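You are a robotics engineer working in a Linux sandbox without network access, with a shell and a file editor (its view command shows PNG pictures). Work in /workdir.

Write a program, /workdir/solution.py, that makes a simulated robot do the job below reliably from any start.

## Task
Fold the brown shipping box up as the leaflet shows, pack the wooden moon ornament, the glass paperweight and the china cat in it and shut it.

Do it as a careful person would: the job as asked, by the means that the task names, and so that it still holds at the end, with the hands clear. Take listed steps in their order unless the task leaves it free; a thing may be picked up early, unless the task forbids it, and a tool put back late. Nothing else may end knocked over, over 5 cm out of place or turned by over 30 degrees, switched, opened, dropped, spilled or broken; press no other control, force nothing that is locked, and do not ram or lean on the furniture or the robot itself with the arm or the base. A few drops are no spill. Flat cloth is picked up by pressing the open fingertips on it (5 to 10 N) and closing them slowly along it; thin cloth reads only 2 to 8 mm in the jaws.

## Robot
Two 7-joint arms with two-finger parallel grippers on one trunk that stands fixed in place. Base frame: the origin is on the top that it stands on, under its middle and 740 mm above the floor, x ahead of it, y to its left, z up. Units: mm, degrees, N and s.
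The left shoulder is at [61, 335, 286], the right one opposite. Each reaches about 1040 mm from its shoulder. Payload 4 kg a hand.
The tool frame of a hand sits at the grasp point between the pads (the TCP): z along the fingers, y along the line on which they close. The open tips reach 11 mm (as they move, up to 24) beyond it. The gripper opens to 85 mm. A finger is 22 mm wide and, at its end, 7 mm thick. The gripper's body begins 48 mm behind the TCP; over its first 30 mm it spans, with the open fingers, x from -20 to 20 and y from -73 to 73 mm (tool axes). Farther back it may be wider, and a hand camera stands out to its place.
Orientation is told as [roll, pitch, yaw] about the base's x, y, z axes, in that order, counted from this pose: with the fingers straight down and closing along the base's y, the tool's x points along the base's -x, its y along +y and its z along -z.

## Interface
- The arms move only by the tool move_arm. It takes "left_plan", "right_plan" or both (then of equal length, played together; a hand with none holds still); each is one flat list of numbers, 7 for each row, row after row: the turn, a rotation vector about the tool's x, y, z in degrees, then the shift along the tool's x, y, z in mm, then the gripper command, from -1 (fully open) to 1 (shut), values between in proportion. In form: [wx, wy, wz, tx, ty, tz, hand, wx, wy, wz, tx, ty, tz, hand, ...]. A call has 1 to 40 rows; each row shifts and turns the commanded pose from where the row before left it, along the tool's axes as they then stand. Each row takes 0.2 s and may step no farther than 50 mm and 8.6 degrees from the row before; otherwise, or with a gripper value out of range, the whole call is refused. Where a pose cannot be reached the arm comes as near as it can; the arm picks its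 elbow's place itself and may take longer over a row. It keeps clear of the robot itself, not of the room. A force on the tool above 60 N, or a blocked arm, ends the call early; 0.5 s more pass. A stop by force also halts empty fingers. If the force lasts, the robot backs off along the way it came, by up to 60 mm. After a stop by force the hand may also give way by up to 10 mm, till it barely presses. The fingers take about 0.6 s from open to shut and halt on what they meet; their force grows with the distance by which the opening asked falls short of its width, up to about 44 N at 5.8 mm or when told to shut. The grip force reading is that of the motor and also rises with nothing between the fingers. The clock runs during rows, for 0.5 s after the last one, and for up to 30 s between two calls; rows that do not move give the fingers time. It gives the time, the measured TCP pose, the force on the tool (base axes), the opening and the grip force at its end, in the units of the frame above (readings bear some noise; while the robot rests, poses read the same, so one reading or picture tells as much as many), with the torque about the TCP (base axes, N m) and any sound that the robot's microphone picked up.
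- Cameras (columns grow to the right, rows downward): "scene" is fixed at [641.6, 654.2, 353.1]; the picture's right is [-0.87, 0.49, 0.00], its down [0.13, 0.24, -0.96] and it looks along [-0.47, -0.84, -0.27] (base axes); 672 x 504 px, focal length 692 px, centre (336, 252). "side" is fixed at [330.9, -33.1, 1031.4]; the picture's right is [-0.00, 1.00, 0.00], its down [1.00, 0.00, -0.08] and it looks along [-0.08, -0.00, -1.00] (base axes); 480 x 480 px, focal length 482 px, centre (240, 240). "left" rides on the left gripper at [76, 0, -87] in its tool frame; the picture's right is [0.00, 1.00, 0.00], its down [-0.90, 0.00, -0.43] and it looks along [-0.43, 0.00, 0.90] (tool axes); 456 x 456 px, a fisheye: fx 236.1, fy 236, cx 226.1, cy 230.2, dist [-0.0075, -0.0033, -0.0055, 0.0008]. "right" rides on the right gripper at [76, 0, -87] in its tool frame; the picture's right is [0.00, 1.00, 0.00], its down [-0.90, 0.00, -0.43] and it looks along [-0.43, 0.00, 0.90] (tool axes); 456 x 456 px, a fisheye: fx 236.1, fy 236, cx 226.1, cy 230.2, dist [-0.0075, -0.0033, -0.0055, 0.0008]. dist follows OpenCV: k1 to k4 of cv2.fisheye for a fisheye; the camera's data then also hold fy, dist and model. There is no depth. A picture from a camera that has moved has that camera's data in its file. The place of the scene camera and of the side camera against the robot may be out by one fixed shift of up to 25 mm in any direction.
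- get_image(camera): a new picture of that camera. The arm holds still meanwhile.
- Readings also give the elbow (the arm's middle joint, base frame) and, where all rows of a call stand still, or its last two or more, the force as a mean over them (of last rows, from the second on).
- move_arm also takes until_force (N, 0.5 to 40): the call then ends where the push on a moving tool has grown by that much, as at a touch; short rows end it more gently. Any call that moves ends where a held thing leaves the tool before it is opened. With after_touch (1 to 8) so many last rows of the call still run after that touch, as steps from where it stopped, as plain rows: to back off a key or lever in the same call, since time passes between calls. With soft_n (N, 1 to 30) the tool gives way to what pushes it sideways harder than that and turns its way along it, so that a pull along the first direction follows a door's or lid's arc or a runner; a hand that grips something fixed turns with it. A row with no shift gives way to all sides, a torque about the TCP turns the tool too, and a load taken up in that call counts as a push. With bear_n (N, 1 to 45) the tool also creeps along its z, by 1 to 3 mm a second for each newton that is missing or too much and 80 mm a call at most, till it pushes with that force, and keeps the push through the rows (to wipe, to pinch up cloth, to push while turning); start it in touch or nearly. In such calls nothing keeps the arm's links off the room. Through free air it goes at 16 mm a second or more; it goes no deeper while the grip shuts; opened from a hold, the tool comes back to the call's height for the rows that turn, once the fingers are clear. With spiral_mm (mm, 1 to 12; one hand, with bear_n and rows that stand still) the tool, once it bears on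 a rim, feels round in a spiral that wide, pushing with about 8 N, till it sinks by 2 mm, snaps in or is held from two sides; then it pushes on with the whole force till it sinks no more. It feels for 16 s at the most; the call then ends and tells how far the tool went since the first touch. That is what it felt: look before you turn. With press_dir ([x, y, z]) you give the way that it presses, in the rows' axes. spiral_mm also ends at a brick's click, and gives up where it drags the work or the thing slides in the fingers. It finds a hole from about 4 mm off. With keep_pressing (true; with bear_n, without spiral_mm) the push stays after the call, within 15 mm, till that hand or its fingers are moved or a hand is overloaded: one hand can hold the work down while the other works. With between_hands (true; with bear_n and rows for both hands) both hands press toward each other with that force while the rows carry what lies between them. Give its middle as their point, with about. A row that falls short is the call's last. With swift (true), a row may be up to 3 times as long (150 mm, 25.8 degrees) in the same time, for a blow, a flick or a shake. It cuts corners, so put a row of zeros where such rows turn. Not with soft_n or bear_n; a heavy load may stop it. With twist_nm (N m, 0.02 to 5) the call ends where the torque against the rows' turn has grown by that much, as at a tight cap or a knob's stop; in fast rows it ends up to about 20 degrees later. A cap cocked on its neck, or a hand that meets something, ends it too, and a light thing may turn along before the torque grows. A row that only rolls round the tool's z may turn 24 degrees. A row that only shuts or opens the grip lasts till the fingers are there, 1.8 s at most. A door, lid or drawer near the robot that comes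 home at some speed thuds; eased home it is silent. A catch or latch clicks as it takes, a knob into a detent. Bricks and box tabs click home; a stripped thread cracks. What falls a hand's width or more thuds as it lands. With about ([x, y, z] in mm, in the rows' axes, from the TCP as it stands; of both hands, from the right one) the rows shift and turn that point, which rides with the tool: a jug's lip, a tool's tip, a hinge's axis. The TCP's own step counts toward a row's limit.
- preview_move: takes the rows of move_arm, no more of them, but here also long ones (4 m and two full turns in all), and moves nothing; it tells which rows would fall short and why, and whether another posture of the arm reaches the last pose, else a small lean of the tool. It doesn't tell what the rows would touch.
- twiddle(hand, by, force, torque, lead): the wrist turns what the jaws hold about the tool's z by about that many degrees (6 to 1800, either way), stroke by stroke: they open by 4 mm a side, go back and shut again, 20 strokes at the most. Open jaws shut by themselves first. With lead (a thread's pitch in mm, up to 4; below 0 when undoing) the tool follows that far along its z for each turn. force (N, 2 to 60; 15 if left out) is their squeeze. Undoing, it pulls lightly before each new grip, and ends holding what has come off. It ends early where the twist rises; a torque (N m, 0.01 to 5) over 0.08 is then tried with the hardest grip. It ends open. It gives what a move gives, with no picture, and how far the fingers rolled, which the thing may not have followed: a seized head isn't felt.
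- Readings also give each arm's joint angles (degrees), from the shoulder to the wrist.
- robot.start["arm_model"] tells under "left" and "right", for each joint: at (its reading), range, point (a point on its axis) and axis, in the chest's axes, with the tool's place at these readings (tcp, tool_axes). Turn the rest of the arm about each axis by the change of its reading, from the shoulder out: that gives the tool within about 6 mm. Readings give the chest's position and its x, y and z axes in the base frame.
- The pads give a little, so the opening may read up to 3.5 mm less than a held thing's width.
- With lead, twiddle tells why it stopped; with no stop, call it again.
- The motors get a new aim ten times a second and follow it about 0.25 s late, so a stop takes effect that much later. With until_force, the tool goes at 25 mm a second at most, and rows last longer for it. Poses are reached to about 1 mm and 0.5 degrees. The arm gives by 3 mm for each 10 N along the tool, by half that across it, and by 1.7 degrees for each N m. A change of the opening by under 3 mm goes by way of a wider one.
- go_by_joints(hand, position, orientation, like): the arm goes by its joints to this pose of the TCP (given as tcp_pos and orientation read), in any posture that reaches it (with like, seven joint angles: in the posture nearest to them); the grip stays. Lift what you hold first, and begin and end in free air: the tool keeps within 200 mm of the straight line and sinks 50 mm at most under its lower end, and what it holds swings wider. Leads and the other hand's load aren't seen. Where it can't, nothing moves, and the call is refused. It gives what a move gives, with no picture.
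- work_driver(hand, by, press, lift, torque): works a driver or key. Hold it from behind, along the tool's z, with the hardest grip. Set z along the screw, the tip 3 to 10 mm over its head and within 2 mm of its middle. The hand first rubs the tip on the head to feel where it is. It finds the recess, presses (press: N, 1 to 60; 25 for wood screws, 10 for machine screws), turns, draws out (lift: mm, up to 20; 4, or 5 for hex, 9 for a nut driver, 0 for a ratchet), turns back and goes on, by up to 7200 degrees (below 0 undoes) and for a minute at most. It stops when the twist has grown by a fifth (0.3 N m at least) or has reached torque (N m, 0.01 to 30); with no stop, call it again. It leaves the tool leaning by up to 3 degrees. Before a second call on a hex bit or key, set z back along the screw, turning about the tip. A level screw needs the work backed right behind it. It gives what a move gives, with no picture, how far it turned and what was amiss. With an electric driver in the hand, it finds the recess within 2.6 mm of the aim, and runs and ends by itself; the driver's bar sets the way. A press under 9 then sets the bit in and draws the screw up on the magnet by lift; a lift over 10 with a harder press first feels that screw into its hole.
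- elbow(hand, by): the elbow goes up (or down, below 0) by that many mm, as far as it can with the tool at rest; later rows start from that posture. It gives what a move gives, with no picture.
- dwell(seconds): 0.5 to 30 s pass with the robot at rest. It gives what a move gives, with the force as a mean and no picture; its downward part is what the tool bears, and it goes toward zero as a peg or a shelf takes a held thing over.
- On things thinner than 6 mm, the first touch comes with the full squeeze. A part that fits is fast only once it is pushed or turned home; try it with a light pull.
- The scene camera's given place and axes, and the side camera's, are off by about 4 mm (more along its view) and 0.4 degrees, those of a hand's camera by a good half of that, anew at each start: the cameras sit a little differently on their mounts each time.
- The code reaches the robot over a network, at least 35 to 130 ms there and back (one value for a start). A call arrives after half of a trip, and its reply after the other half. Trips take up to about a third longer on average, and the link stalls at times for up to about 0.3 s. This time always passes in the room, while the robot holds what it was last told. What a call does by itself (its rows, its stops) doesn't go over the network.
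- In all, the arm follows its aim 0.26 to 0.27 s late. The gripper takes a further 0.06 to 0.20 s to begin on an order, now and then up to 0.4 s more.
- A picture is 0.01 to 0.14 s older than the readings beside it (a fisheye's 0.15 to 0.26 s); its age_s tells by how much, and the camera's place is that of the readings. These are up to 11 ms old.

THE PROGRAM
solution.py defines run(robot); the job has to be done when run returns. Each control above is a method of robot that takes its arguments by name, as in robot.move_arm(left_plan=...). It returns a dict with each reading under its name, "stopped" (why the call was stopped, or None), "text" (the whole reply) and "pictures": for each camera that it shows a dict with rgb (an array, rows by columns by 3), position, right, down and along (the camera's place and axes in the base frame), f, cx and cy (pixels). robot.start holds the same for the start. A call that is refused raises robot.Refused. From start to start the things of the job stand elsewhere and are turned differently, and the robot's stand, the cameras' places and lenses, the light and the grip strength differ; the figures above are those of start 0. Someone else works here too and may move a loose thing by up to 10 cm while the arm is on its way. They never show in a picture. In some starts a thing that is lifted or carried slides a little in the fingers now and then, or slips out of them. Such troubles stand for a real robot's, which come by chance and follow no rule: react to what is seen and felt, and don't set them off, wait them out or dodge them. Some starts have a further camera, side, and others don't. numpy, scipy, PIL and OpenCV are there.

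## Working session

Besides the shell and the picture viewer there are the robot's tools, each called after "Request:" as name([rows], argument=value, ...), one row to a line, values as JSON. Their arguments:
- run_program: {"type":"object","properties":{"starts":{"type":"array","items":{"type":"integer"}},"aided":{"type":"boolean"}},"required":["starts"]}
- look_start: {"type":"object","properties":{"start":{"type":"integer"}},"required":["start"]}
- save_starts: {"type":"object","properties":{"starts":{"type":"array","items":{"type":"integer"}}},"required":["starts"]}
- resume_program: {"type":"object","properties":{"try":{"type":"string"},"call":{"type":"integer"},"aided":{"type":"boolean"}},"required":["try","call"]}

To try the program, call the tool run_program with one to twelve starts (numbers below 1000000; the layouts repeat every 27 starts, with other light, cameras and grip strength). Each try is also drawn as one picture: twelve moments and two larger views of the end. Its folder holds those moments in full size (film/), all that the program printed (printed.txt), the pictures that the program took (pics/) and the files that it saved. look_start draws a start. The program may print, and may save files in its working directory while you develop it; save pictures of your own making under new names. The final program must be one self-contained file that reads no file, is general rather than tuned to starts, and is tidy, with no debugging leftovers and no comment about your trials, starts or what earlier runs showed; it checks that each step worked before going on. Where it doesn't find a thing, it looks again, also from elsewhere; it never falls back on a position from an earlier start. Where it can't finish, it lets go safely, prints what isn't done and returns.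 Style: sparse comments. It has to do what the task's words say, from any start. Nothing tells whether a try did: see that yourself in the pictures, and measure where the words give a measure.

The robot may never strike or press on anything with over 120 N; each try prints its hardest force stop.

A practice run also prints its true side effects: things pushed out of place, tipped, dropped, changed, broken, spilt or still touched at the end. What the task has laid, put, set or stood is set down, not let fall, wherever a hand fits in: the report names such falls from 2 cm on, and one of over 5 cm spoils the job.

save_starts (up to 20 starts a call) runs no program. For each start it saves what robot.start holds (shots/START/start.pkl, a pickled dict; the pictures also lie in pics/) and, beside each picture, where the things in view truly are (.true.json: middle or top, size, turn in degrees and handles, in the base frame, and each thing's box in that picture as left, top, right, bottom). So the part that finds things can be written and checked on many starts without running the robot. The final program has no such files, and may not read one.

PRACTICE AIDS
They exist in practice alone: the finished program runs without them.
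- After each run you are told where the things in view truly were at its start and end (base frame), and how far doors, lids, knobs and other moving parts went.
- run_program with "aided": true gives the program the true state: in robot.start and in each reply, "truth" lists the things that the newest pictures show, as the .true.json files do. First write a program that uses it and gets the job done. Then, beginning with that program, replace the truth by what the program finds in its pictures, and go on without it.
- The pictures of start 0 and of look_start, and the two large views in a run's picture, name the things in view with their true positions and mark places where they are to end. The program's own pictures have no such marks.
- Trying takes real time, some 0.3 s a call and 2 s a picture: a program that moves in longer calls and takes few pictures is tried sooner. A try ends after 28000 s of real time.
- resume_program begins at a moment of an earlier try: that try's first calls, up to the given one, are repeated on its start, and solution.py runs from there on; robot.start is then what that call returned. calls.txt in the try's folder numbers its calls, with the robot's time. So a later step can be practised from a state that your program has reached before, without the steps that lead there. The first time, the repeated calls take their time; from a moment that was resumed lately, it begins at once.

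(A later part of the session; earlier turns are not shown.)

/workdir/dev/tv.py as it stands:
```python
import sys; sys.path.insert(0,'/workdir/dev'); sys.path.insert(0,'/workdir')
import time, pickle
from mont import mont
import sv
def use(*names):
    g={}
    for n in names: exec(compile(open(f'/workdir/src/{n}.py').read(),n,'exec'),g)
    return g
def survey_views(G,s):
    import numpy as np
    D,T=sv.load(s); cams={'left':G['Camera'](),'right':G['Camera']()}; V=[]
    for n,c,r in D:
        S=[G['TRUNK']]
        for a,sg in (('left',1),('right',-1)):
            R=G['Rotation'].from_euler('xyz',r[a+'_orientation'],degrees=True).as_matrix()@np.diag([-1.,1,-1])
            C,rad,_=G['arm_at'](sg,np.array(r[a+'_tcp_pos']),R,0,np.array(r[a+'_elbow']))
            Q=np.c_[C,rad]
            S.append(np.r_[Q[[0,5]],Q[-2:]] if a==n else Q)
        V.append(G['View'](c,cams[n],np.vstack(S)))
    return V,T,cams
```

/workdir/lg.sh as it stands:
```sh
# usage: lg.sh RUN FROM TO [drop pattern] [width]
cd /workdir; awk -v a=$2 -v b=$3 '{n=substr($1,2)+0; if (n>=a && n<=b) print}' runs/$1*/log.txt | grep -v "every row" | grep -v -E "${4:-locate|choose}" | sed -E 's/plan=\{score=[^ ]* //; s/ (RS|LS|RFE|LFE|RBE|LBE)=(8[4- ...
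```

```bash
cd /workdir; grep -n -E "blocked|FAIL|While|Looking" runs/076_start64/log.txt runs/076_start64/printed.txt | cut -c1-260; cat dev/tr.py; cat dev/patch.py
```

```text
runs/076_start64/log.txt:86:#395 677s STOP stopped in row 3 (left hand): the arm was blocked (upper arm on something outside); the commanded pose is now the measured one
runs/076_start64/log.txt:87:#395 677s PRINT While raising the front: stopped in row 3 (left hand): the arm was blocked (upper arm on something outside); the commanded pose is now the measured one.
runs/076_start64/log.txt:88:#396 678s STOP stopped in row 2 (left hand): the arm was blocked; the commanded pose is now the measured one
runs/076_start64/log.txt:89:#397 679s STOP stopped in row 2 (left hand): the arm was blocked (upper arm on something outside); the commanded pose is now the measured one
runs/076_start64/log.txt:93:#401 682s FAILED raising the front [103 140 118.5 RS=91 LS=89 RFE=103 LFE=99 RBE=80 LBE=81 WT=1 IW=1] TRUE [101 139 118.0 RS=90 LS=87 RFE=97 LFE=95 RBE=85 LBE=84]
runs/076_start64/log.txt:96:#403 690s STOP stopped in row 3 (left hand): the arm was blocked (upper arm on something outside); the commanded pose is now the measured one
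runs/076_start64/log.txt:97:#403 690s PRINT Looking again, as stopped in row 3 (left hand): the arm was blocked (upper arm on something outside); the commanded pose is now the measured one.
runs/076_start64/log.txt:98:#404 692s STOP stopped in row 2 (left hand): the arm was blocked (upper arm on something outside); the commanded pose is now the measured one
runs/076_start64/log.txt:99:#405 692s STOP stopped in row 2 (left hand): the arm was blocked (upper arm on something outside); the commanded pose is now the measured one
runs/076_start64/log.txt:106:#435 738s STOP stopped in row 3 (left hand): the arm was blocked (upper arm on something outside); the commanded pose is now the measured one
runs/076_start64/log.txt:107:#435 738s PRINT While raising the front: stopped in row 3 (left hand): the arm was blocked (upper arm on something outside); the commanded pose is now the measured one.
runs/076_start64/log.txt:108:#436 739s STOP stopped in row 2 (left hand): the arm was blocked (upper arm on something outside); the commanded pose is now the measured one
runs/076_start64/log.txt:109:#437 740s STOP stopped in row 2 (left hand): the arm was blocked (upper arm on something outside); the commanded pose is now the measured one
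runs/076_start64/log.txt:113:#441 742s FAILED raising the front [101 141 117.6 RS=91 LS=89 RFE=103 LFE=96 RBE=81 LBE=81 WT=1 IW=1] TRUE [100 141 117.0 RS=90 LS=87 RFE=97 LFE=95 RBE=85 LBE=84]
runs/076_start64/printed.txt:1:While raising the front: stopped in row 3 (left hand): the arm was blocked (upper arm on something outside); the commanded pose is now the measured one.
runs/076_start64/printed.txt:2:Looking again, as stopped in row 3 (left hand): the arm was blocked (upper arm on something outside); the commanded pose is now the measured one.
runs/076_start64/printed.txt:3:While raising the front: stopped in row 3 (left hand): the arm was blocked (upper arm on something outside); the commanded pose is now the measured one.
"""python3 tr.py RUN CALL... : poses, model gaps at these calls"""
from tv import *
import glob
G=use('a_base','b_model'); globals().update(G)
np.set_printoptions(precision=0,suppress=True,linewidth=200)
NAMES=['tip','f1','f2','knuckle','cam']*2+['body','b110','b150','camera','w200','w255','wrist','fore1','fore2','fore3','elbow','up1','up2','up3']
def load(run):
    T={}
    for l in open(glob.glob(f'/workdir/runs/{run}*/trace.txt')[0]):
        k,c,*arms=eval(l)
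        T[k]=(c,[SimpleNamespace(side=s,p=vec(*a[0]),axes=Rotation.from_euler('xyz',a[1],degrees=True).as_matrix()*(-1,1,-1),elbow=vec(*a[2]),q=vec(*a[3]),force=vec(*a[4]),gap=a[5]) for s,a in zip((1,-1),arms)])
    return T
def pairs(arms,real=True,n=3):
    (A,a,_),(B,b,_)=[arm_at(x.side,x.p,x.axes,x.gap,x.elbow if real else None) for x in arms]
    D=norm(A[:,None]-B)-a[:,None]-b
    return ' '.join(f'{NAMES[i]}-{NAMES[j]} {D[i,j]:.0f}' for i,j in zip(*np.unravel_index(np.argsort(D,None)[:n],D.shape)))
if __name__=='__main__':
    T=load(sys.argv[1])
    for k in map(int,sys.argv[2:]):
        if k not in T: continue
        c,arms=T[k]; print(k,c,'real:',pairs(arms),'| top:',pairs(arms,False,1))
        for x in arms: print('   ',x.p,'yaw %.0f'%yaw_and_lean(x.axes)[0],yaw_and_lean(x.axes)[1],'F',x.force,'q',x.q,'elbow',x.elbow,'off',x.elbow-elbow_of(arm_at(x.side,x.p,x.axes,0)[0]))


# ---- development only ----
import pickle as _pickle, time as _time, builtins as _builtins, traceback as _tb
_LOG = open('log.txt', 'a')
_TRACE = open('trace.txt', 'a')
_B = 'brown shipping box'
_SHORT = {'right side':'RS','left side':'LS','right front ear':'RFE','left front ear':'LFE','right back ear':'RBE','left back ear':'LBE','front wall':'FW','wall top':'WT','inner wall':'IW','back wall':'BW','lid':'LID','lid flap':'FL','right lid wing':'RW','left lid wing':'LW'}
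_MINE = dict(zip(['side+','side-','front ear+','front ear-','back ear+','back ear-','front','rim','inner','back','lid','flap','wing+','wing-'], _SHORT.values()))
_S = SimpleNamespace(truth={}, calls=0, time=0, looks=0, job=None)
def _take(r):
    t = r.get('truth') or ()
    for x in (t['things'] if isinstance(t, dict) else t): _S.truth[x['name']] = x
def _fmt(v):
    if isinstance(v, Box): return '[%.0f %.0f %.1f' % tuple(v.place) + ''.join(f' {k}={v.angles[n]:.0f}' for n, k in _MINE.items() if abs(v.angles[n]) > .7) + ']'
    if isinstance(v, Frame): return '[%.0f %.0f %.0f]' % (*v.origin[:2], v.yaw)
    if isinstance(v, SimpleNamespace): return '{' + ' '.join(f'{k}={_fmt(x)}' for k, x in vars(v).items() if k != 'cost') + '}'
    if isinstance(v, (float, np.floating)): return f'{v:.2f}' if abs(v) < 1 else f'{v:.1f}' if abs(v) < 60 else f'{v:.0f}'
    if isinstance(v, (tuple, list, np.ndarray)): return '(' + ','.join(f'{x:.0f}' if isinstance(x, (float, np.floating)) else _fmt(x) for x in v) + ')'
    return str(v)
def _log(*a):
    _LOG.write(f'#{_S.calls} {_S.time:.0f}s ' + ' '.join(map(str, a)) + '\n'); _LOG.flush()
def print(*a):
    _log('PRINT', *a); _builtins.print(*a)
def _true():
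    t = _S.truth.get(_B)
    if not t: return ''
    H = {_SHORT[n[19:]]: u['now'] for n, u in _S.truth.items() if n.startswith(_B) and 'now' in u and n[19:] in _SHORT}
    return 'TRUE [%.0f %.0f %.1f' % (*t['centre'][:2], t['yaw']) + (f" tilt={t['tilt']}" if t['tilt'] else '') + ''.join(f' {k}={H[k]:.0f}' for k in _SHORT.values() if abs(H.get(k, 0)) > .7) + ']'
def _note(self, tag, **k):
    extra = ''
    if tag in ('locate', 'tuck', 'roll', 'push', 'rim', 'shut', 'survey', 'upright'): extra = _true()
    if tag == 'sight' and k['name'] in _S.truth: t = _S.truth[k['name']]; extra = f"TRUE {t['centre']} {t['yaw']} {t['tilt']}"
    _log(tag, *[f'{n}={_fmt(v)}' for n, v in k.items()], extra)
Job.note = _note
_call = Hands.call
def _logged_call(self, control, **a):
    r = _call(self, control, **a)
    _S.job = self; _S.calls += control != 'preview_move' or 1; _S.time = r.get('time_s', _S.time)
    _take(r)
    if 'left_tcp_pos' in r and control != 'get_image':
        _TRACE.write(repr([_S.calls, control] + [[r[f'{n}_{k}'] for k in ('tcp_pos', 'orientation', 'elbow', 'joint angles', 'contact_force', 'finger_gap')] for n in ('left', 'right')]) + '\n'); _TRACE.flush()
    if r.get('stopped') and 'changed by as much' not in r['stopped']: _log('STOP', r['stopped'])
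    for l in r['text'].split('\n'):
        if l.startswith('heard') or (re.search('short|reach', l) and not re.search('stopped|every row is in reach', l) and max([m for _, m in shortfalls({'text': l})] or [99]) > 3): _log(control, l[:260])
    return r
Hands.call = _logged_call
_look = Hands.look
def _saved_look(self, *arms):
    views = _look(self, *arms); _S.looks += 1
    pics = [(dict(v.lens, rgb=cv2.imencode('.png', v.lens['rgb'])[1]), [a.name for a in self.arms.values() if a.camera is v.camera][0], v.camera.mount, np.r_[v.camera.table, v.camera.card], np.packbits(v.clear)) for v in views]
    box = self.box and (self.box.place, self.box.angles)
    _pickle.dump(dict(pics=pics, box=box, truth=dict(_S.truth), call=_S.calls, poses={a.name: a.pose for a in self.arms.values()}), open('look%03d.pkl' % _S.calls, 'wb'))
    return views
Hands.look = _saved_look
def _saved_attempt(step, self):
    state = dict(box=(self.box.place, self.box.angles), step=step.name, clicks=self.clicks, cams={s: (a.camera.mount, np.r_[a.camera.table, a.camera.card]) for s, a in self.arms.items()},
                 things=[(o.place and (*o.place.origin[:2], o.place.yaw), o.packed) for o in self.ornaments], arms={s: (a.aim, a.opening, a.pressing) for s, a in self.arms.items()})
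    _pickle.dump(state, open('state%03d.pkl' % _S.calls, 'wb'))
    ok = type(step)._attempt(step, self); _log('DONE' if ok else 'FAILED', step.name, _fmt(self.box), _true()); return ok
for _c in (Step, Carry): _c._attempt, _c.attempt = _c.attempt, _saved_attempt
_survey = Job.survey
def _saved_survey(self):
    _survey(self)
    self.note('survey', box=self.box, front=self.room.front, things=[o.place for o in self.ornaments], true=[_S.truth.get(o.name, {}).get('centre', ()) for o in self.ornaments])
    _pickle.dump(dict(things=np.clip(self.room.things / 2 + 20, 0, 255).astype(np.uint8), off=40, rear=self.room.rear, front=self.room.front, box=self.box.place, ornaments=[o.place and (*o.place.origin[:2], o.place.yaw) for o in self.ornaments]), open('room.pkl', 'wb'))
Job.survey = _saved_survey
_run = run
def run(robot):
    _take(robot.start)
    try: _run(robot)
    except Exception: _log('CRASH', _tb.format_exc()); raise
    _log('END', _true(), 'cpu', round(_time.process_time()))
_all_steps = all_steps
def all_steps(things):
    return _all_steps(things)[:globals().get('GROUPS')]
```

```bash
cd /workdir; cat src/b_model.py; sed -n 1,200p src/f_plan.py
```

```text
# The box

def both_sides(half):
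    return half + [(-x, y) for x, y in reversed(half)]


def cut_pattern():
    """Each panel's parent, a point of its crease, its outward direction and its flat outline."""
    panels = {
        'floor': (None, (0, 0), (0, 1), both_sides([(99, -76.5), (99, 76.5)])),
        'front': ('floor', (0, -76.5), (0, -1), both_sides([(100.5, -121.5), (100.5, -76.5)])),
        'rim': ('front', (0, -121.5), (0, -1), both_sides([(98, -128.2), (98, -121.5)])),
        'inner': ('rim', (0, -128.2), (0, -1), both_sides([(38, -171), (40, -174), (68, -174), (71, -171), (94, -171), (96, -128.2)])),
        'back': ('floor', (0, 76.5), (0, 1), both_sides([(100.5, 76.5), (100.5, 121.5)])),
        'lid': ('back', (0, 121.5), (0, 1), both_sides([(95.5, 121.5), (95.5, 264.6)])),
        'flap': ('lid', (0, 264.6), (0, 1), both_sides([(91, 264.6), (78.2, 302.7)])),
    }
    for s, tag in ((1, '+'), (-1, '-')):
        for name, parent, crease, outward, outline in (
                ('side', 'floor', (99, 0), (1, 0), [(99, -74.5), (144.5, -74.5), (144.5, 74.5), (99, 74.5)]),
                ('front ear', 'side' + tag, (0, -73.5), (0, -1),
                 [(102, -73.5), (102, -131.3), (132, -131.3), (142.7, -112), (142.7, -73.5)]),
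                ('back ear', 'side' + tag, (0, 73.2), (0, 1),
                 [(102, 73.2), (142.6, 73.2), (142.6, 108), (132, 126.5), (102, 126.5)]),
                ('wing', 'lid', (94.6, 0), (1, 0),
                 [(94.6, 127), (108.5, 136), (122.5, 151.5), (131.7, 170), (131.7, 245.3), (94.6, 259.5)])):
            panels[name + tag] = (parent, (s * crease[0], crease[1]), (s * outward[0], outward[1]),
                                  [(s * x, y) for x, y in outline])
    return panels


def along_outline(outline, spacing):
    """Evenly spread points of an outline at half the card's thickness, and the directions there."""
    points, tangents = [], []
    corners = [vec(x, y, 1.5) for x, y in outline]
    for a, b in zip(corners, corners[1:] + corners[:1]):
        count = max(1, round(norm(b - a) / spacing))
        points += [a + (b - a) * (k + .5) / count for k in range(count)]
        tangents += [unit(b - a)] * count
    return np.array(points), np.array(tangents)


def closed_outline(outline, spacing):
    corners = [vec(x, y, 1.5) for x, y in outline]
    return np.vstack([np.linspace(a, b, int(norm(b - a) / spacing) + 1, endpoint=False)
                      for a, b in zip(corners, corners[1:] + corners[:1])])


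PANELS = cut_pattern()
EDGES = {name: along_outline(panel[3], 7) for name, panel in PANELS.items()}
OUTLINES = {name: closed_outline(panel[3], 16) for name, panel in PANELS.items()}


class Box(Frame):
    """The box's place and the angles of its creases (0 is flat)."""

    def __init__(self, x, y, yaw, angles=None):
        super().__init__(x, y, yaw)
        self.angles = dict.fromkeys(PANELS, 0.) | (angles or {})

    def folded(self, angles):
        return Box(*self.place, self.angles | angles)

    def moved(self, place):
        return Box(*place, self.angles)

    def panels(self):
        """For each panel, the turn and shift that take it from the flat blank to where it is."""
        placed = {None: (self.axes, self.origin)}
        for name, (parent, crease, outward, _) in PANELS.items():
            axes, origin = placed[parent]
            fold, pivot = turn(np.cross(vec(*outward, 0), UP), self.angles[name]), vec(*crease, 1.5)
            placed[name] = axes @ fold, origin + axes @ (pivot - fold @ pivot)
        del placed[None]
        return placed

    def outlines(self):
        return {name: OUTLINES[name] @ axes.T + origin for name, (axes, origin) in self.panels().items()}

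    def patches(self):
        """For each panel, points on its edges and its face."""
        return [np.vstack([outline, (2 * outline[::2] + outline.mean(0)) / 3, (outline[::4] + 2 * outline.mean(0)) / 3])
                for outline in self.outlines().values()]

    def cloud(self):
        return np.vstack(self.patches())

    def raised(self):
        points = self.cloud()
        return points[points[:, 2] > 8]


# The robot, as spheres

UPPER_ARM, FOREARM, WRIST = 420.8, 314.4, 309.5
SHOULDERS = {1: vec(60, 330, 286), -1: vec(60, -330, 286)}
ARM_RADII = vec(48, 48, 50, 54, 52, 52, 52)


def hand_spheres(gap):
    """Rows of x, y, z and radius in the tool frame, up to the wrist."""
    k = gap / WIDE
    finger = [(0, gap / 2 + 3 * k, 14 - 13 * k, 11), (0, 3 + 47 * k, -4 - 14 * k, 13),
              (0, 14 + 36 * k, -30 - 10 * k, 21), (0, 36 + 14 * k, -63, 23), (55, 25, -160, 26)]
    middle = [(0, 0, -74, 30), (0, 0, -110, 43), (0, 0, -150, 46), (80, 0, -90, 26),
              (0, 0, -200, 48), (0, 0, -255, 50), (0, 0, -WRIST, 54)]
    return np.array(finger + [(x, -y, z, r) for x, y, z, r in finger] + middle)


def hand_at(p, axes, gap):
    spheres = hand_spheres(gap)
    return np.swapaxes(p[..., None] + np.tensordot(axes, spheres[:, :3], (-1, -1)), -1, -2), spheres[:, 3]


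def arm_at(side, p, axes, gap, elbow=None):
    """An arm's sphere centres and radii, and how far it is from its joints' ends, in about mm."""
    shoulder, along = SHOULDERS[side], axes[..., 2]
    wrist = p - WRIST * along
    span, out = norm(wrist - shoulder), unit(wrist - shoulder)
    across = unit(np.cross(UP, out))
    if elbow is None:
        c = np.clip((UPPER_ARM ** 2 + span ** 2 - FOREARM ** 2) / (2 * UPPER_ARM * span), -1, 1)[..., None]
        elbow = shoulder + UPPER_ARM * (c * out + np.sqrt(1 - c * c) * np.cross(out, across))
    forearm = unit(wrist - elbow)
    bend_axis = np.cross(forearm, along)
    bend_axis = unit(bend_axis * np.sign(dot(bend_axis, across) + 1e-9)[..., None])
    roll = np.degrees(np.arccos(np.clip(-dot(bend_axis, axes[..., 1]), -1, 1)))
    bend = np.degrees(np.arccos(np.clip(dot(forearm, along), -1, 1)))
    slack = np.min([span - 244, 715 - span, 158 - roll, 2 * (115 - bend), 8 + bend * .7], axis=0)
    links = [wrist + (elbow - wrist) * k for k in (.25, .5, .75, 1)]
    links += [elbow + (shoulder - elbow) * k for k in (.22, .45, .7)]
    centres, radii = hand_at(p, axes, gap)
    return np.concatenate([centres, np.stack(links, -2)], -2), np.r_[radii, ARM_RADII], slack


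def elbow_of(centres):
    return centres[..., -4, :]


def upright_posture(side, pose):
    """The joint angles for a pose with the elbow at its highest."""
    def angle(a, b, about):
        return np.degrees(np.arctan2(np.cross(a, b) @ about, a @ b))

    along, elbow = pose[1][:, 2], elbow_of(arm_at(side, *pose, 0)[0])
    wrist = pose[0] - WRIST * along
    upper, fore, heading = unit(elbow - SHOULDERS[side]), unit(wrist - elbow), bearing(wrist - SHOULDERS[side])
    across = vec(*toward(heading + 90), 0)
    hinge = unit(np.cross(fore, along) * np.sign(np.cross(fore, along) @ across))
    return vec(-side * heading, angle(UP, upper, across), 0, angle(upper, fore, across),
               side * angle(across, hinge, fore), angle(fore, along, hinge), side * angle(hinge, -pose[1][:, 1], along))


def trunk_spheres():
    spheres = [(0, 0, z, 47) for z in (0, 25, 55)] + [(x, 0, 106, 28) for x in range(-90, 51, 20)]
    spheres += [(-.12 * (z - 100), 0, z, 30) for z in range(130, 720, 30)]
    for x, y, _ in SHOULDERS.values():
        spheres += [(x, y, z, 49 if z < 220 else 66) for z in range(0, 301, 25)]
    return np.array(spheres, float)


TRUNK = trunk_spheres()


def apart(a, a_radii, b, b_radii):
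    """The least gap between two sets of spheres."""
    a, b = np.float32(a), np.float32(b)
    squares = a @ np.swapaxes(-2 * b, -1, -2) + (dot(a, a) + 1)[..., :, None] + dot(b, b)[..., None, :]
    return (np.sqrt(squares) - np.float32(a_radii[:, None] + b_radii)).min((-1, -2))


def arms_apart(a, a_radii, b, b_radii):
    """The gap between two arms, less the berth that the robot gives their links."""
    return apart(a, a_radii + 9 * (a_radii > 47), b, b_radii + 9 * (b_radii > 47))
# Planning

AMPLE, FAIR, LEAST = 20, 6, -9
BEYOND_FINGERS = np.r_[2:5, 7:17]
CELL = vec(20, 20, 10)
GRID = np.stack(np.meshgrid(np.arange(-60., 481, 20), np.arange(-520., 521, 20), np.arange(0., 360, 10), indexing='ij'), -1)
PLACES, MOVES = GRID.reshape(-1, 3), np.r_[np.diag(CELL), -np.diag(CELL)]


def cell_of(places):
    index = np.rint((places - PLACES[0]) / CELL).astype(int)
    return np.ravel_multi_index(np.moveaxis(index, -1, 0), GRID.shape[:3], mode=('clip', 'clip', 'wrap'))


def on_grid(place):
    return (PLACES[0, :2] <= place[:2]).all() and (place[:2] <= PLACES[-1, :2]).all()


def styles(**choices):
    """All combinations of the choices, each of which maps its values to what they cost."""
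    return [SimpleNamespace(**dict(zip(choices, values)), cost=sum(choices[key][v] for key, v in zip(choices, values)))
            for values in product(*choices.values())]


def leans(*sizes):
    return {(0, 0): 0} | {tuple(toward(angle, size)): size * size / 200 for size in sizes for angle in range(0, 360, 45)}


def tilts(*sizes):
    return {0: 0} | {sign * size: size * size / 90 for size in sizes for sign in (1, -1)}


def any_yaw(spacing):
    return dict.fromkeys(range(0, 360, spacing), 0)


class Role:
    """The ways that one hand may take its part in a step, each as key poses in the box's frame."""

    def __init__(self, ways, path, card=(), gap=0, with_box=True, bears=False):
        p, axes = stacked([stacked(path(way)) for way in ways])
        centres, radii = hand_at(p, axes, gap)
        near = np.arange(len(radii)) if bears else BEYOND_FINGERS
        clear = np.full(len(ways), 99.)
        if len(card):
            clear = (cKDTree(card).query(centres[..., near, :])[0] - radii[near]).min((1, 2)) + 16
        keep = np.flatnonzero(clear > min(22 if bears else 14, clear.max() - 4))
        self.ways, self.p, self.axes = [ways[k] for k in keep], p[keep], axes[keep]
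        self.gap, self.with_box, self.bears, self.limits = gap, with_box, bears, {1: AMPLE, -1: AMPLE}
        self.costs = np.array([way.cost for way in self.ways]) + np.maximum(AMPLE - clear[keep], 0) / 4

    def rate(self, side, box, room, arm=None):
        """Each way's margin, cost and spheres with this arm."""
        p, axes = (box.point(self.p), box.axes @ self.axes) if self.with_box else (self.p, self.axes)
        margins, centres, radii = room.margin(side, p, axes, self.gap)
        costs = self.costs
        if self.bears:
            margins = np.minimum(margins, room.on_table(tip_of((p, axes))[..., 0]) - 20)
        if arm:
            costs = costs + norm(p[:, 0] - arm.aim[0]) / 300 + np.linalg.norm(axes[:, 0] - arm.aim[1], axis=(1, 2)) / 3
        return SimpleNamespace(margins=np.minimum(margins.min(1), self.limits[side]), costs=costs, centres=centres, radii=radii)


def parking(side):
    return [reach_to((x, side * y, 330), side * yaw) for x, y, yaw in
            ((370, 200, -60), (340, 290, -45), (370, 420, -45), (130, 660, 0), (470, 260, -90))]


PARKED = {side: Role(styles(spot=dict(enumerate([0, 0, 1, 2, 2]))), lambda way: [parking(side)[way.spot]], with_box=False)
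          for side in (1, -1)}


def arrange(step, box, room, arms=None):
    """The best choice of arms and ways for a step with the box where it is."""
    best = SimpleNamespace(score=-999, margin=-999)
    for side in (1, -1):
        work = step.work.rate(side, box, room, arms and arms[side])
        if (work.margins - work.costs).max() < max(best.score, -45):
            best.score = max(best.score, min(-45, work.margins.max()) - 20)
            continue
        role = step.help or PARKED[-side]
        helper = role.rate(-side, box, room, arms and arms[-side])
        margins = np.minimum(np.minimum(work.margins[:, None], helper.margins), step.hands_apart)
        costs = work.costs[:, None] + helper.costs
        order = np.argsort(costs - margins, axis=None)[:96]
        for batch in np.array_split(order, max(1, len(order) // 8)):
            w, h = np.unravel_index(batch, costs.shape)
            if (margins - costs)[w[0], h[0]] <= best.score:
                break
            gaps = arms_apart(work.centres[w][:, :, None], work.radii, helper.centres[h][:, None], helper.radii).min((1, 2))
            least = np.minimum(margins[w, h], gaps)
            k = (least - costs[w, h]).argmax()
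            if least[k] - costs[w[k], h[k]] > best.score:
                best = SimpleNamespace(score=least[k] - costs[w[k], h[k]], margin=least[k], side=side,
                                       work=step.work.ways[w[k]], help=role.ways[h[k]])
    return best


def at_places(points, places):
    return np.swapaxes((places * (1, 1, 0))[..., None] + np.tensordot(turn(UP, places[:, 2]), points, (-1, -1)), 1, 2)


def offset(a, b):
    """From place a to place b, turning the short way round."""
    change = b - a
    return np.concatenate([change[..., :2], wrap(change[..., 2:])], -1)


def setting(step, box, room):
    """How much room the card itself has for a step, and how well the table bears it."""
    clear = room.distance(box.point(step.swept)).min(initial=99) + 2
    return min(clear, room.on_table(box.point(step.footing)[:, 0]).min())


def leeway(patches, places, room, gaps=None):
    """How much room these parts of the card have with the box at each of these places. Flat card passes under the trunk."""
    if gaps is None:
        gaps = 2 * room.on_table(at_places(vec((0, 0, 0), (0, 70, 0)), places)[..., 0]).min(1) - 140
    for patch in patches:
        standing = patch[:, 2] > 8
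        for points, field in (patch[~standing], room.from_things), (patch[standing], room.distance):
            hopeful = np.flatnonzero(gaps > -20)
            for part in np.array_split(hopeful, len(hopeful) // 8000 + 1) if len(points) and len(hopeful) else ():
                gaps[part] = np.minimum(gaps[part], field(at_places(points, places[part])).min(1))
    return gaps


class Slides:
    """The places to which the box can slide, and the ways there. Only by a standing wall can it be turned."""

    def __init__(self, box, room):
        self.box, self.patches, self.free = box, box.moved((0, 0, 0)).patches(), vec(1, 1, len(box.raised()) > 0)
        places = np.vstack([box.place, PLACES if self.free[2] else PLACES[PLACES[:, 2] == 0] + box.yaw * UP])
        gaps = leeway(self.patches, places, room)
        self.gap = gaps[0]
        keep = self.enough(places, gaps)
        self.places, self.tree = places[keep], cKDTree(self.cells(places[keep]), boxsize=(360, 360, 36))
        links = self.tree.sparse_distance_matrix(self.tree, 1.8, output_type='coo_matrix')
        links.data = (links.data + .01) * (1 + np.maximum(24 - gaps[keep][links.col], 0) / 12)
        self.lengths, self.previous = dijkstra(links, indices=0, return_predecessors=True)

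    @staticmethod
    def cells(places):
        return (places / CELL + 360) % (360, 360, 36)

    def enough(self, places, gaps):
        return gaps >= np.minimum(9, self.gap - 2 + 3 * norm(offset(self.box.place, places) / CELL))

    def nearest(self, place):
        return self.tree.query(self.cells(place))[1]

    def way_to(self, place):
        way, k = [self.box.place + (place - self.box.place) * self.free], self.nearest(place)
        while (k := self.previous[k]) > 0:
            way.append(self.places[k])
        way = np.array([self.box.place, *reversed(way)])
        way[:, 2] = np.unwrap(way[:, 2], period=360)
        return way if self.lengths[self.nearest(place)] < np.inf else None


class Outlook:
    """Rates places for the box by the steps to come, so that it isn't folded into a corner that it can't slide out of."""
    GOOD, HOPELESS = 7, 90

    def __init__(self, room):
        self.room, self.scores, self.gaps, self.maps, self.lacks, self.finds = room, {}, {}, {}, {}, []
        self.order = np.random.default_rng(0).permutation(len(PLACES))
        self.floor = leeway(Box(0, 0, 0).patches()[:1], PLACES, room)

    def prospect(self, step, place):
        key = step, *place
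        if key not in self.scores:
            box = Frame(*place)
            margin = setting(step, box, self.room)
            self.scores[key] = margin - 60 if margin < LEAST else min(margin, arrange(step, box, self.room).score)
        return self.scores[key]

    def regions(self, step, groups):
        """Numbers the regions of the grid within which the box can slide once this is done first of the steps to come.

        The second map also numbers the places at their borders.
        """
        others = tuple(other for other in groups[0] if other is not step)
        if (step, others) not in self.maps:
            free = self.floor > 11
            for patch in step.after.folded({name: other.before.angles[name] for other in others for name in other.result}).patches():
                if patch.tobytes() not in self.gaps:
                    self.gaps[patch.tobytes()] = leeway([patch], PLACES, self.room, self.floor.copy())
                free &= self.gaps[patch.tobytes()] > 11
            free = free.reshape(GRID.shape[:3])
            labels, count = ndimage.label(np.dstack([free, free[..., :1]]), np.ones((3, 3, 3)))
            seams = np.zeros((count + 1, count + 1))
            seams[labels[..., 0], labels[..., -1]] = 1
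            labels = connected_components(seams)[1][labels[..., :-1]]
            self.maps[step, others] = labels.ravel(), np.where(free, labels, ndimage.maximum_filter(labels, 3, mode='wrap')).ravel()
        return self.maps[step, others]

    def best(self, step, cells):
        """The best prospect found for a step among these places of the grid, starting from those that suit other steps."""
        found, budget = {}, 120
```

```bash
cd /workdir; bash lg.sh 076_start64 370 470 "choose" 230; cd dev; python3 tr.py 076_start64 392 393 394 395 396 397 402 403 404 434 435 436
```

```text
#381 654s locate box=[103 139 119.2 RFE=103 LFE=101 RBE=80 LBE=81] share=1.00 TRUE [102 138 119.0 RFE=97 LFE=95]
#387 660s locate box=[103 139 119.1 RFE=103 LFE=100 RBE=80 LBE=81] share=0.94 TRUE [102 139 119.0 RFE=97 LFE=95]
#393 670s front edge y=-168 force=4.6 push=6.3 ground=0.01 
#395 677s STOP stopped in row 3 (left hand): the arm was blocked (upper arm on something outside); the commanded pose is now the measured one
#395 677s PRINT While raising the front: stopped in row 3 (left hand): the arm was blocked (upper arm on something outside); the commanded pose is now the measured one.
#396 678s STOP stopped in row 2 (left hand): the arm was blocked; the commanded pose is now the measured one
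#397 679s STOP stopped in row 2 (left hand): the arm was blocked (upper arm on something outside); the commanded pose is now the measured one
#401 682s locate box=[102 139 118.5 RFE=103 LFE=99 RBE=80 LBE=81] share=0.98 TRUE [101 139 118.0 RFE=97 LFE=95]
#401 682s locate box=[103 140 118.5 RFE=103 LFE=99 RBE=80 LBE=81 WT=1 IW=1] share=0.97 TRUE [101 139 118.0 RFE=97 LFE=95]
#401 682s FAILED raising the front [103 140 118.5 RFE=103 LFE=99 RBE=80 LBE=81 WT=1 IW=1] TRUE [101 139 118.0 RFE=97 LFE=95]
#401 682s options step=raising the front least=0 now=0.56 best=() 
#401 682s plan step=raising the front margin=10.4 side=1 work={hand=-1 yaw=-90 lean=0} help={spot=(0,50) yaw=0 lean=(0,0)}} 
#403 690s STOP stopped in row 3 (left hand): the arm was blocked (upper arm on something outside); the commanded pose is now the measured one
#403 690s PRINT Looking again, as stopped in row 3 (left hand): the arm was blocked (upper arm on something outside); the commanded pose is now the measured one.
#404 692s STOP stopped in row 2 (left hand): the arm was blocked (upper arm on something outside); the commanded pose is now the measured one
#405 692s STOP stopped in row 2 (left hand): the arm was blocked (upper arm on something outside); the commanded pose is now the measured one
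#412 703s locate box=[101 139 118.3 RFE=103 LFE=99 RBE=80 LBE=81 WT=1 IW=1] share=1.00 TRUE [101 139 118.0 RFE=97 LFE=95]
#412 703s options step=raising the front least=0 now=5.0 best=() 
#412 703s plan step=raising the front margin=10.0 side=1 work={hand=-1 yaw=-90 lean=0} help={spot=(0,50) yaw=0 lean=(0,0)}} 
#420 714s locate box=[102 140 118.5 RFE=103 LFE=98 RBE=80 LBE=81 WT=1 IW=1] share=1.00 TRUE [101 139 118.0 RFE=97 LFE=95]
#426 719s locate box=[102 140 118.4 RFE=103 LFE=96 RBE=81 LBE=81 WT=1 IW=1] share=0.96 TRUE [101 140 118.0 RFE=97 LFE=95]
#433 730s front edge y=-166 force=7.4 push=6.2 ground=0.51 
#435 738s STOP stopped in row 3 (left hand): the arm was blocked (upper arm on something outside); the commanded pose is now the measured one
#435 738s PRINT While raising the front: stopped in row 3 (left hand): the arm was blocked (upper arm on something outside); the commanded pose is now the measured one.
#436 739s STOP stopped in row 2 (left hand): the arm was blocked (upper arm on something outside); the commanded pose is now the measured one
#437 740s STOP stopped in row 2 (left hand): the arm was blocked (upper arm on something outside); the commanded pose is now the measured one
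#441 742s locate box=[101 141 117.6 RFE=103 LFE=96 RBE=81 LBE=81 WT=1 IW=1] share=0.98 TRUE [100 141 117.0 RFE=97 LFE=95]
#441 742s locate box=[101 141 117.6 RFE=103 LFE=96 RBE=81 LBE=81 WT=1 IW=1] share=0.98 TRUE [100 141 117.0 RFE=97 LFE=95]
#441 742s FAILED raising the front [101 141 117.6 RFE=103 LFE=96 RBE=81 LBE=81 WT=1 IW=1] TRUE [100 141 117.0 RFE=97 LFE=95]
#441 742s options step=raising the front least=0 now=11.1 best=(((230,220,132),0)) 
#452 770s locate box=[100 140 117.5 RFE=103 LFE=96 RBE=81 LBE=81 WT=1 IW=1] share=0.91 TRUE [100 141 117.0 RFE=97 LFE=95]
#453 770s slide place=(230,220,132) stop=(230,220,132) margin=20.0 side=1 work={spot=(-99,-35) turn=180 lean=0} help={spot=0}} 
#461 784s locate box=[232 220 132.2 RFE=103 LFE=97 RBE=82 LBE=81 WT=1 IW=1] share=0.85 TRUE [232 221 132.0 RFE=97 LFE=95]
#461 784s plan step=raising the front margin=19.7 side=1 work={hand=-1 yaw=90 lean=0} help={spot=(0,50) yaw=0 lean=(0,20)}} 
392 move_arm real: up3-wrist 91 up3-w255 116 up2-wrist 128 | top: up3-wrist 90
    [286. 191.  12.] yaw 25 [ 0. -1.] F [-1.  1.  1.] q [ 33.  34.   1. 140.  -0.   7. -57.] elbow [262. 205. 634.] off [3. 2. 0.]
    [ 58. 116.  26.] yaw 119 [-0. -0.] F [  1. -10.  42.] q [ 88.  41.  -3. 107.   4.  32.  26.] elbow [ 71. -51. 602.] off [12.  1. -1.]
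393 move_arm real: up3-wrist 90 up3-w255 115 up2-wrist 125 | top: up3-wrist 90
    [285. 190.  12.] yaw 26 [ 0. -1.] F [2. 4. 0.] q [ 34.  34.   2. 140.  -0.   7. -57.] elbow [257. 203. 633.] off [-1.  1. -1.]
    [ 58. 116.  26.] yaw 119 [-0. -0.] F [ -0. -10.  42.] q [ 88.  41.  -3. 106.   4.  32.  26.] elbow [ 71. -51. 602.] off [12.  1. -1.]
394 move_arm real: up3-wrist 92 up3-w255 119 wrist-wrist 126 | top: up3-wrist 92
    [283. 187.  32.] yaw 26 [-0. -1.] F [7. 6. 1.] q [ 35.  30.   2. 140.  -1.  11. -58.] elbow [235. 215. 651.] off [1. 1. 0.]
    [ 58. 116.  26.] yaw 119 [-0. -0.] F [ -1. -11.  42.] q [ 88.  41.  -3. 106.   4.  32.  25.] elbow [ 71. -51. 602.] off [12.  1. -1.]
395 move_arm real: wrist-wrist 119 w255-w255 128 wrist-w255 129 | top: up3-wrist 95
    [283. 187.  30.] yaw 25 [-4.  4.] F [-1. -0.  0.] q [ -16.   63.  -78.  144.   89.   60. -150.] elbow [419. 443. 482.] off [ 180.  220. -169.]
    [ 57. 117.  27.] yaw 119 [-0. -0.] F [-0. -1.  3.] q [ 88.  41.  -3. 107.   4.  32.  25.] elbow [ 72. -52. 602.] off [15.  1. -1.]
396 move_arm real: wrist-wrist 117 w255-w255 126 w255-wrist 126 | top: up3-wrist 96
    [278. 183.  38.] yaw 24 [-3.  5.] F [ 1.  1. -0.] q [ -16.   62.  -80.  144.   86.   60. -148.] elbow [410. 444. 488.] off [ 183.  216. -170.]
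    [ 57. 117.  27.] yaw 119 [-0. -0.] F [-0. -0.  2.] q [ 88.  41.  -3. 106.   4.  32.  25.] elbow [ 72. -52. 602.] off [15.  1. -1.]
397 move_arm real: wrist-wrist 116 w255-wrist 123 w255-w255 124 | top: up3-wrist 97
    [275. 176.  44.] yaw 22 [-2.  5.] F [ 0.  1. -0.] q [ -17.   62.  -81.  143.   84.   59. -146.] elbow [410. 444. 489.] off [ 190.  213. -174.]
    [ 57. 117.  27.] yaw 119 [-0. -0.] F [ 0. -1.  1.] q [ 88.  41.  -3. 106.   4.  32.  25.] elbow [ 72. -52. 602.] off [15.  1. -1.]
403 move_arm real: b150-knuckle 116 wrist-w255 117 b110-knuckle 120 | top: up2-wrist 86
    [271. 174.  64.] yaw 22 [-2.  4.] F [0. 0. 0.] q [ -17.   58.  -84.  141.   76.   60. -142.] elbow [396. 444. 512.] off [ 204.  201. -164.]
    [ 59. 117. 133.] yaw 119 [-0. -0.] F [-0.  0. -1.] q [ 87.  30.  -5. 102.   4.  48.  26.] elbow [  78. -122.  650.] off [19. -1. -1.]
404 move_arm real: b150-knuckle 112 wrist-w255 113 b110-knuckle 113 | top: up2-wrist 88
    [265. 168.  75.] yaw 21 [-1.  5.] F [ 0. -1.  0.] q [ -17.   57.  -86.  140.   73.   60. -140.] elbow [390. 446. 518.] off [ 212.  197. -163.]
    [ 59. 117. 133.] yaw 119 [-0. -0.] F [ 0. -1.  0.] q [ 87.  30.  -5. 102.   4.  48.  26.] elbow [  78. -122.  650.] off [19. -1. -1.]
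434 move_arm real: up3-wrist 89 up3-w255 116 up3-fore1 126 | top: up3-wrist 88
    [283. 186.  32.] yaw 26 [ 0. -1.] F [9. 4. 2.] q [ 34.  30.   1. 139.  -0.  11. -59.] elbow [235. 216. 651.] off [1. 2. 0.]
    [ 59. 120.  26.] yaw 118 [-0. -0.] F [  0. -10.  42.] q [ 87.  42.  -4. 106.   6.  32.  23.] elbow [ 79. -53. 602.] off [21. -2.  1.]
435 move_arm real: wrist-wrist 117 w255-w255 126 wrist-w255 128 | top: up3-wrist 92
    [282. 185.  30.] yaw 24 [-4.  4.] F [-0. -0. -0.] q [ -16.   64.  -79.  144.   89.   61. -150.] elbow [418. 444. 475.] off [ 179.  221. -176.]
    [ 58. 120.  27.] yaw 118 [-0. -0.] F [-1. -2.  3.] q [ 87.  42.  -4. 106.   6.  32.  23.] elbow [ 79. -50. 599.] off [21.  1. -2.]
436 move_arm real: wrist-wrist 115 w255-wrist 122 w255-w255 123 | top: up3-wrist 93
    [277. 178.  44.] yaw 23 [-3.  5.] F [ 1.  1. -0.] q [ -17.   62.  -81.  143.   84.   60. -147.] elbow [410. 446. 490.] off [ 190.  215. -172.]
    [ 58. 120.  27.] yaw 118 [-0. -0.] F [0. 0. 0.] q [ 87.  42.  -4. 106.   6.  32.  23.] elbow [ 76. -50. 599.] off [18.  2. -2.]
```

```bash
cd /workdir; grep -l "upper arm" runs/0[5-7]*/log.txt; grep -h "blocked" runs/0[5-7]*/log.txt | sed -E 's/^#[0-9]+ [0-9]+s //; s/row [0-9]+//' | sort | uniq -c | sort -rn | cut -c1-200; sed -n 70,161p src/d_room.py
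```

```text
runs/065_start46/log.txt
runs/070_start59/log.txt
runs/070_start73/log.txt
runs/073_start73/log.txt
runs/076_start64/log.txt
     13 STOP stopped in  (left hand): the arm was blocked (upper arm on something outside); the commanded pose is now the measured one
      2 PRINT While tucking the wings in: stopped in  (left hand): the arm was blocked (upper arm on something outside); the commanded pose is now the measured one.
      2 PRINT While raising the front: stopped in  (left hand): the arm was blocked (upper arm on something outside); the commanded pose is now the measured one.
      2 PRINT Looking again, as stopped in  (left hand): the arm was blocked (upper arm on something outside); the commanded pose is now the measured one.
      2 PRINT Before creasing the flap: stopped in  (left hand): the arm was blocked (upper arm on something outside); the commanded pose is now the measured one.
      1 STOP stopped in  (right hand): the arm was blocked; the commanded pose is now the measured one
      1 STOP stopped in  (left hand): the arm was blocked; the commanded pose is now the measured one
      1 PRINT Before folding the right back ear in: stopped in  (right hand): the arm was blocked; the commanded pose is now the measured one.
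    """Where a picture shows the table or the flat blank, the size of that patch. Small ones may be gaps in print."""
    blank = cv2.dilate(view.silhouette(box), disc(6))
    patches = ndimage.label(cv2.morphologyEx(view.bare_table().astype(np.uint8) | blank, cv2.MORPH_OPEN, disc(4)))[0]
    return (patches > 0) * np.bincount(patches.ravel())[patches]


class Field:
    """Distances on a grid, laid out so that OpenCV can look up any points."""

    def __init__(self, values, corner, cell):
        self.size, self.corner, self.cell = values.shape, corner.tolist(), cell
        self.sheet = np.float32(np.stack([values[:, :-1], np.diff(values, axis=1)], -1).swapaxes(0, 1).reshape(-1, self.size[2], 2))

    def __call__(self, points):
        rows = np.float32(points).reshape(-1, *points.shape[-2:])
        x, y, z = (np.clip((rows[..., k] - self.corner[k]) / self.cell, 0, self.size[k] - 1.01) for k in range(3))
        found = cv2.remap(self.sheet, z, np.floor(y) * self.size[0] + x, cv2.INTER_LINEAR)
        return (found[..., 0] + found[..., 1] * (y - np.floor(y))).reshape(points.shape[:-1])


class Room:
    """Where the table ends, and how far any point is from the things on it and from the robot's trunk.

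    Until it is mapped, all the room counts as filled to the height of the tallest things.
    """
    CELL, TALLEST, REACH = 10, 270, 500

    def __init__(self):
        self.ground = table_grid(self.CELL, 0)
        self.axes = np.ix_(self.ground[:, 0, 0], self.ground[0, :, 1], np.arange(0., 700, self.CELL))
        self.trunk = self.distances(TRUNK)
        self.things = np.broadcast_to(self.axes[2] - self.TALLEST, self.trunk.shape)
        self.rear = self.front = 0
        self.set_loose([])

    def distances(self, spheres):
        field = np.full([axis.size for axis in self.axes], 999, np.float32)
        for *centre, radius in spheres:
            squares = [np.float32(axis - c) ** 2 for axis, c in zip(self.axes, centre)]
            np.minimum(field, np.sqrt(sum(squares)) - np.float32(radius), field)
        return field

    def set_loose(self, spots):
        things = np.minimum(self.things, self.distances([(x, y, 8, 34) for x, y, _ in spots]))
        self.from_things, self.distance = (Field(values, self.ground[0, 0], self.CELL) for values in (things, np.minimum(things, self.trunk)))

    def map(self, views, box, spots):
        """Whatever isn't bare table is a thing, as tall as no picture disproves."""
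        sizes = [open_ground(view, box) for view in views]
        hits, seen = plan_view(views, [size > 2500 for size in sizes], self.ground)
        bare = (hits > 0) & (hits >= .4 * seen)
        feet = [(vec(20, 0), 105), (vec(-60, 0), 80)] + [(shoulder, 105) for shoulder in SHOULDERS.values()]
        for place, radius in [(spot, 60) for spot in spots] + feet:
            bare |= norm(self.ground[..., :2] - place[:2]) < radius
        specks = ndimage.label(~bare)[0]
        bare |= np.bincount(specks.ravel())[specks] < 14
        patches = ndimage.label(cv2.morphologyEx(bare.astype(np.uint8), cv2.MORPH_OPEN, disc(2)))[0]
        bare = patches == np.bincount(patches[patches > 0]).argmax()
        xs, ys, zs = (axis.ravel() for axis in self.axes)
        rears, fronts = (np.where(bare, sign * xs[:, None], 0).max(0)[np.abs(ys) < 380] for sign in (-1, 1))
        self.rear = -np.median(rears)
        self.front = max(np.median(fronts), np.percentile(fronts, 80) - 30) + self.CELL / 2
        wall_ahead = self.front > self.REACH

        inland = (xs < self.front - 35) & ((xs > self.rear + 35) | ~wall_ahead)
        blocked, levels = ~bare & inland[:, None], zs[zs <= self.TALLEST]
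        clear, _ = plan_view(views, [size > 12000 for size in sizes], self.ground[blocked][:, None] + levels[:, None] * UP)
        solid, top = np.full((2, *bare.shape), -1.)
        solid[blocked] = np.where(clear.cumsum(1) <= (clear[:, :1] > 0), levels, 0).max(1)
        top[blocked] = np.where(clear == 0, levels, 0).max(1)
        heights = np.maximum(solid, ndimage.grey_opening(top, 7))
        # A leaflet's thin top overhangs its stand at both ends and hardly shows edge-on.
        ridge = ndimage.maximum_filter(np.where(heights > 235, heights, -1), (3, 21))
        heights = np.where(ndimage.maximum_filter(heights, 3) > 145, np.maximum(heights, ridge), heights)
        heights[:, ~bare.any(0)] = np.inf
        if wall_ahead:
            heights[xs > self.front + self.CELL] = np.inf
        self.things = ndimage.distance_transform_edt(zs > heights[..., None]).astype(np.float32) * self.CELL
        # The elbows pick their own place, so they need more room from the walls.
        self.things -= np.float32(np.interp(zs, (450, 600), (0, 30)))
        self.set_loose(spots)

    def on_table(self, x):
        """How far this is from the table's nearer edge."""
        return np.minimum(self.front - x, x - self.rear)

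    def margin(self, side, p, axes, gap):
        """How much room an arm has at these poses, and its spheres there."""
        centres, radii, slack = arm_at(side, p, axes, gap)
        gaps = self.distance(centres) - radii
        gaps[..., -4] -= norm((elbow_of(centres) - SHOULDERS[side])[..., :2]) / 10
        return np.minimum(gaps[..., :-1].min(-1), slack), centres, radii
```

```bash
cd /workdir; ls runs/076_start64 | grep -v pkl; ls runs/076_start64/film; grep -E "survey" runs/076_start64/log.txt | cut -c1-250; cd dev; for r in 065_start46 070_start59 070_start73 073_start73; do echo $r; grep -E "upper arm" ../runs/$r/log.txt | head -1 | cut -c1-120; c=$(grep -E "upper arm" ../runs/$r/log.txt | head -1 | sed -E 's/^#([0-9]+).*/\1/'); python3 tr.py $r $((c-2)) $((c-1)) $c; grep survey ../runs/$r/log.txt | cut -c1-100; done
```

```text
calls.txt
film
film.png
log.txt
pics
printed.txt
solution.py
trace.txt
00_0s.png
01_36s.png
02_107s.png
03_157s.png
04_246s.png
05_344s.png
06_541s.png
07_757s.png
08_935s.png
09_1092s.png
10_1349s.png
11_1549s.png
#27 45s survey box=[59 -169 193.7] front=565 things=([201 -510 38],[89 -598 4],[-10 -582 150]) true=((203,-507,14),(90,-595,16),(-13,-582,14)) TRUE [60 -170 -166.0]
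065_start46
#530 991s STOP stopped in row 5 (left hand): the arm was blocked (upper arm on something outside); the commanded pose is
#19 34s survey box=[107 -170 167.5] front=615 things=([121 -603 50],[26 -694 4],[230 -554 170]) true
070_start59
#330 629s STOP stopped in row 29 (left hand): the arm was blocked (upper arm on something outside); the commanded pose i
330 move_arm real: camera-knuckle 27 camera-b110 36 camera-body 43 | top: camera-knuckle 27
    [478. 285. 141.] yaw -99 [-5. -2.] F [ 0. -0. -1.] q [ -9.  26. -23. 110.  20.  43.  72.] elbow [242. 361. 664.] off [12. 56. -6.]
    [447. 124. 129.] yaw -62 [-18.  -9.] F [-1.  0.  0.] q [  68.   39.   23.   92.  -10.   34. -107.] elbow [164. -83. 612.] off [-47.  38.  -7.]
#19 35s survey box=[114 -144 180.8] front=615 things=([246 -517 10],[28 -689 8],[40 -596 134]) true=
070_start73
#559 1034s STOP stopped in row 16 (left hand): the arm was blocked (upper arm on something outside); the commanded pose 
557 move_arm real: camera-camera 78 camera-cam 123 cam-camera 125 | top: camera-camera 78
    [285. 297. 145.] yaw -99 [37.  6.] F [1. 7. 1.] q [-10.  33. -14. 111.  -1.  74.  95.] elbow [286. 373. 638.] off [ 1. 44. -4.]
    [222.  82. 147.] yaw 76 [  1. -14.] F [-1. -6. -0.] q [ 60.  22.  -4. 114. -10.  32.  20.] elbow [ 144. -193.  674.] off [14. -6. -2.]
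558 move_arm real: camera-camera 78 camera-cam 123 cam-camera 125 | top: camera-camera 78
    [285. 297. 145.] yaw -99 [37.  6.] F [0. 6. 1.] q [-10.  33. -14. 111.  -1.  74.  95.] elbow [286. 373. 638.] off [ 1. 44. -4.]
    [222.  82. 147.] yaw 76 [  1. -14.] F [-1. -6. -1.] q [ 60.  22.  -4. 114. -10.  32.  20.] elbow [ 144. -193.  674.] off [14. -6. -1.]
559 move_arm real: camera-camera 81 camera-cam 127 cam-camera 127 | top: camera-camera 81
    [396. 274. 119.] yaw -101 [18.  9.] F [ 1.  4. -0.] q [ -6.  32. -10. 106.  -6.  60. 102.] elbow [281. 358. 643.] off [-0. 32. -1.]
    [331.  56. 116.] yaw 78 [-18. -10.] F [-2. -2.  2.] q [ 73.  27.  15. 117.  12.  19.   7.] elbow [ 123. -146.  657.] off [-27.  14.  -3.]
#19 33s survey box=[106 -168 167.4] front=625 things=([121 -600 60],[25 -691 0],[230 -550 166]) true
073_start73
#476 743s STOP stopped in row 13 (left hand): the arm was blocked (upper arm on something outside); the commanded pose i
476 move_arm real: up3-wrist 102 up3-w255 105 up2-wrist 111 | top: up2-wrist 72
    [489. 179. 146.] yaw -73 [ 9. 12.] F [1. 0. 0.] q [ -6.  37. -26.  92.   2.  59.  56.] elbow [308. 363. 624.] off [ 17.  76. -12.]
    [276. 151. 132.] yaw -173 [-20.  -2.] F [-0.  0.  1.] q [74. 36. -4. 96. 30. 46. 90.] elbow [132. -98. 628.] off [16. -6. -1.]
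#28 43s survey box=[107 -168 167.5] front=625 things=([120 -601 58],[24 -690 0],[231 -551 160]) trueTraceback (most recent call last):
  File "/workdir/dev/tr.py", line 18, in <module>
    T=load(sys.argv[1])
  File "/workdir/dev/tr.py", line 9, in load
    for l in open(glob.glob(f'/workdir/runs/{run}*/trace.txt')[0]):
                  ~~~~~~~~~~~~~~~~~~~~~~~~~~~~~~~~~~~~~~~~~~~~^^^
IndexError: list index out of range
```

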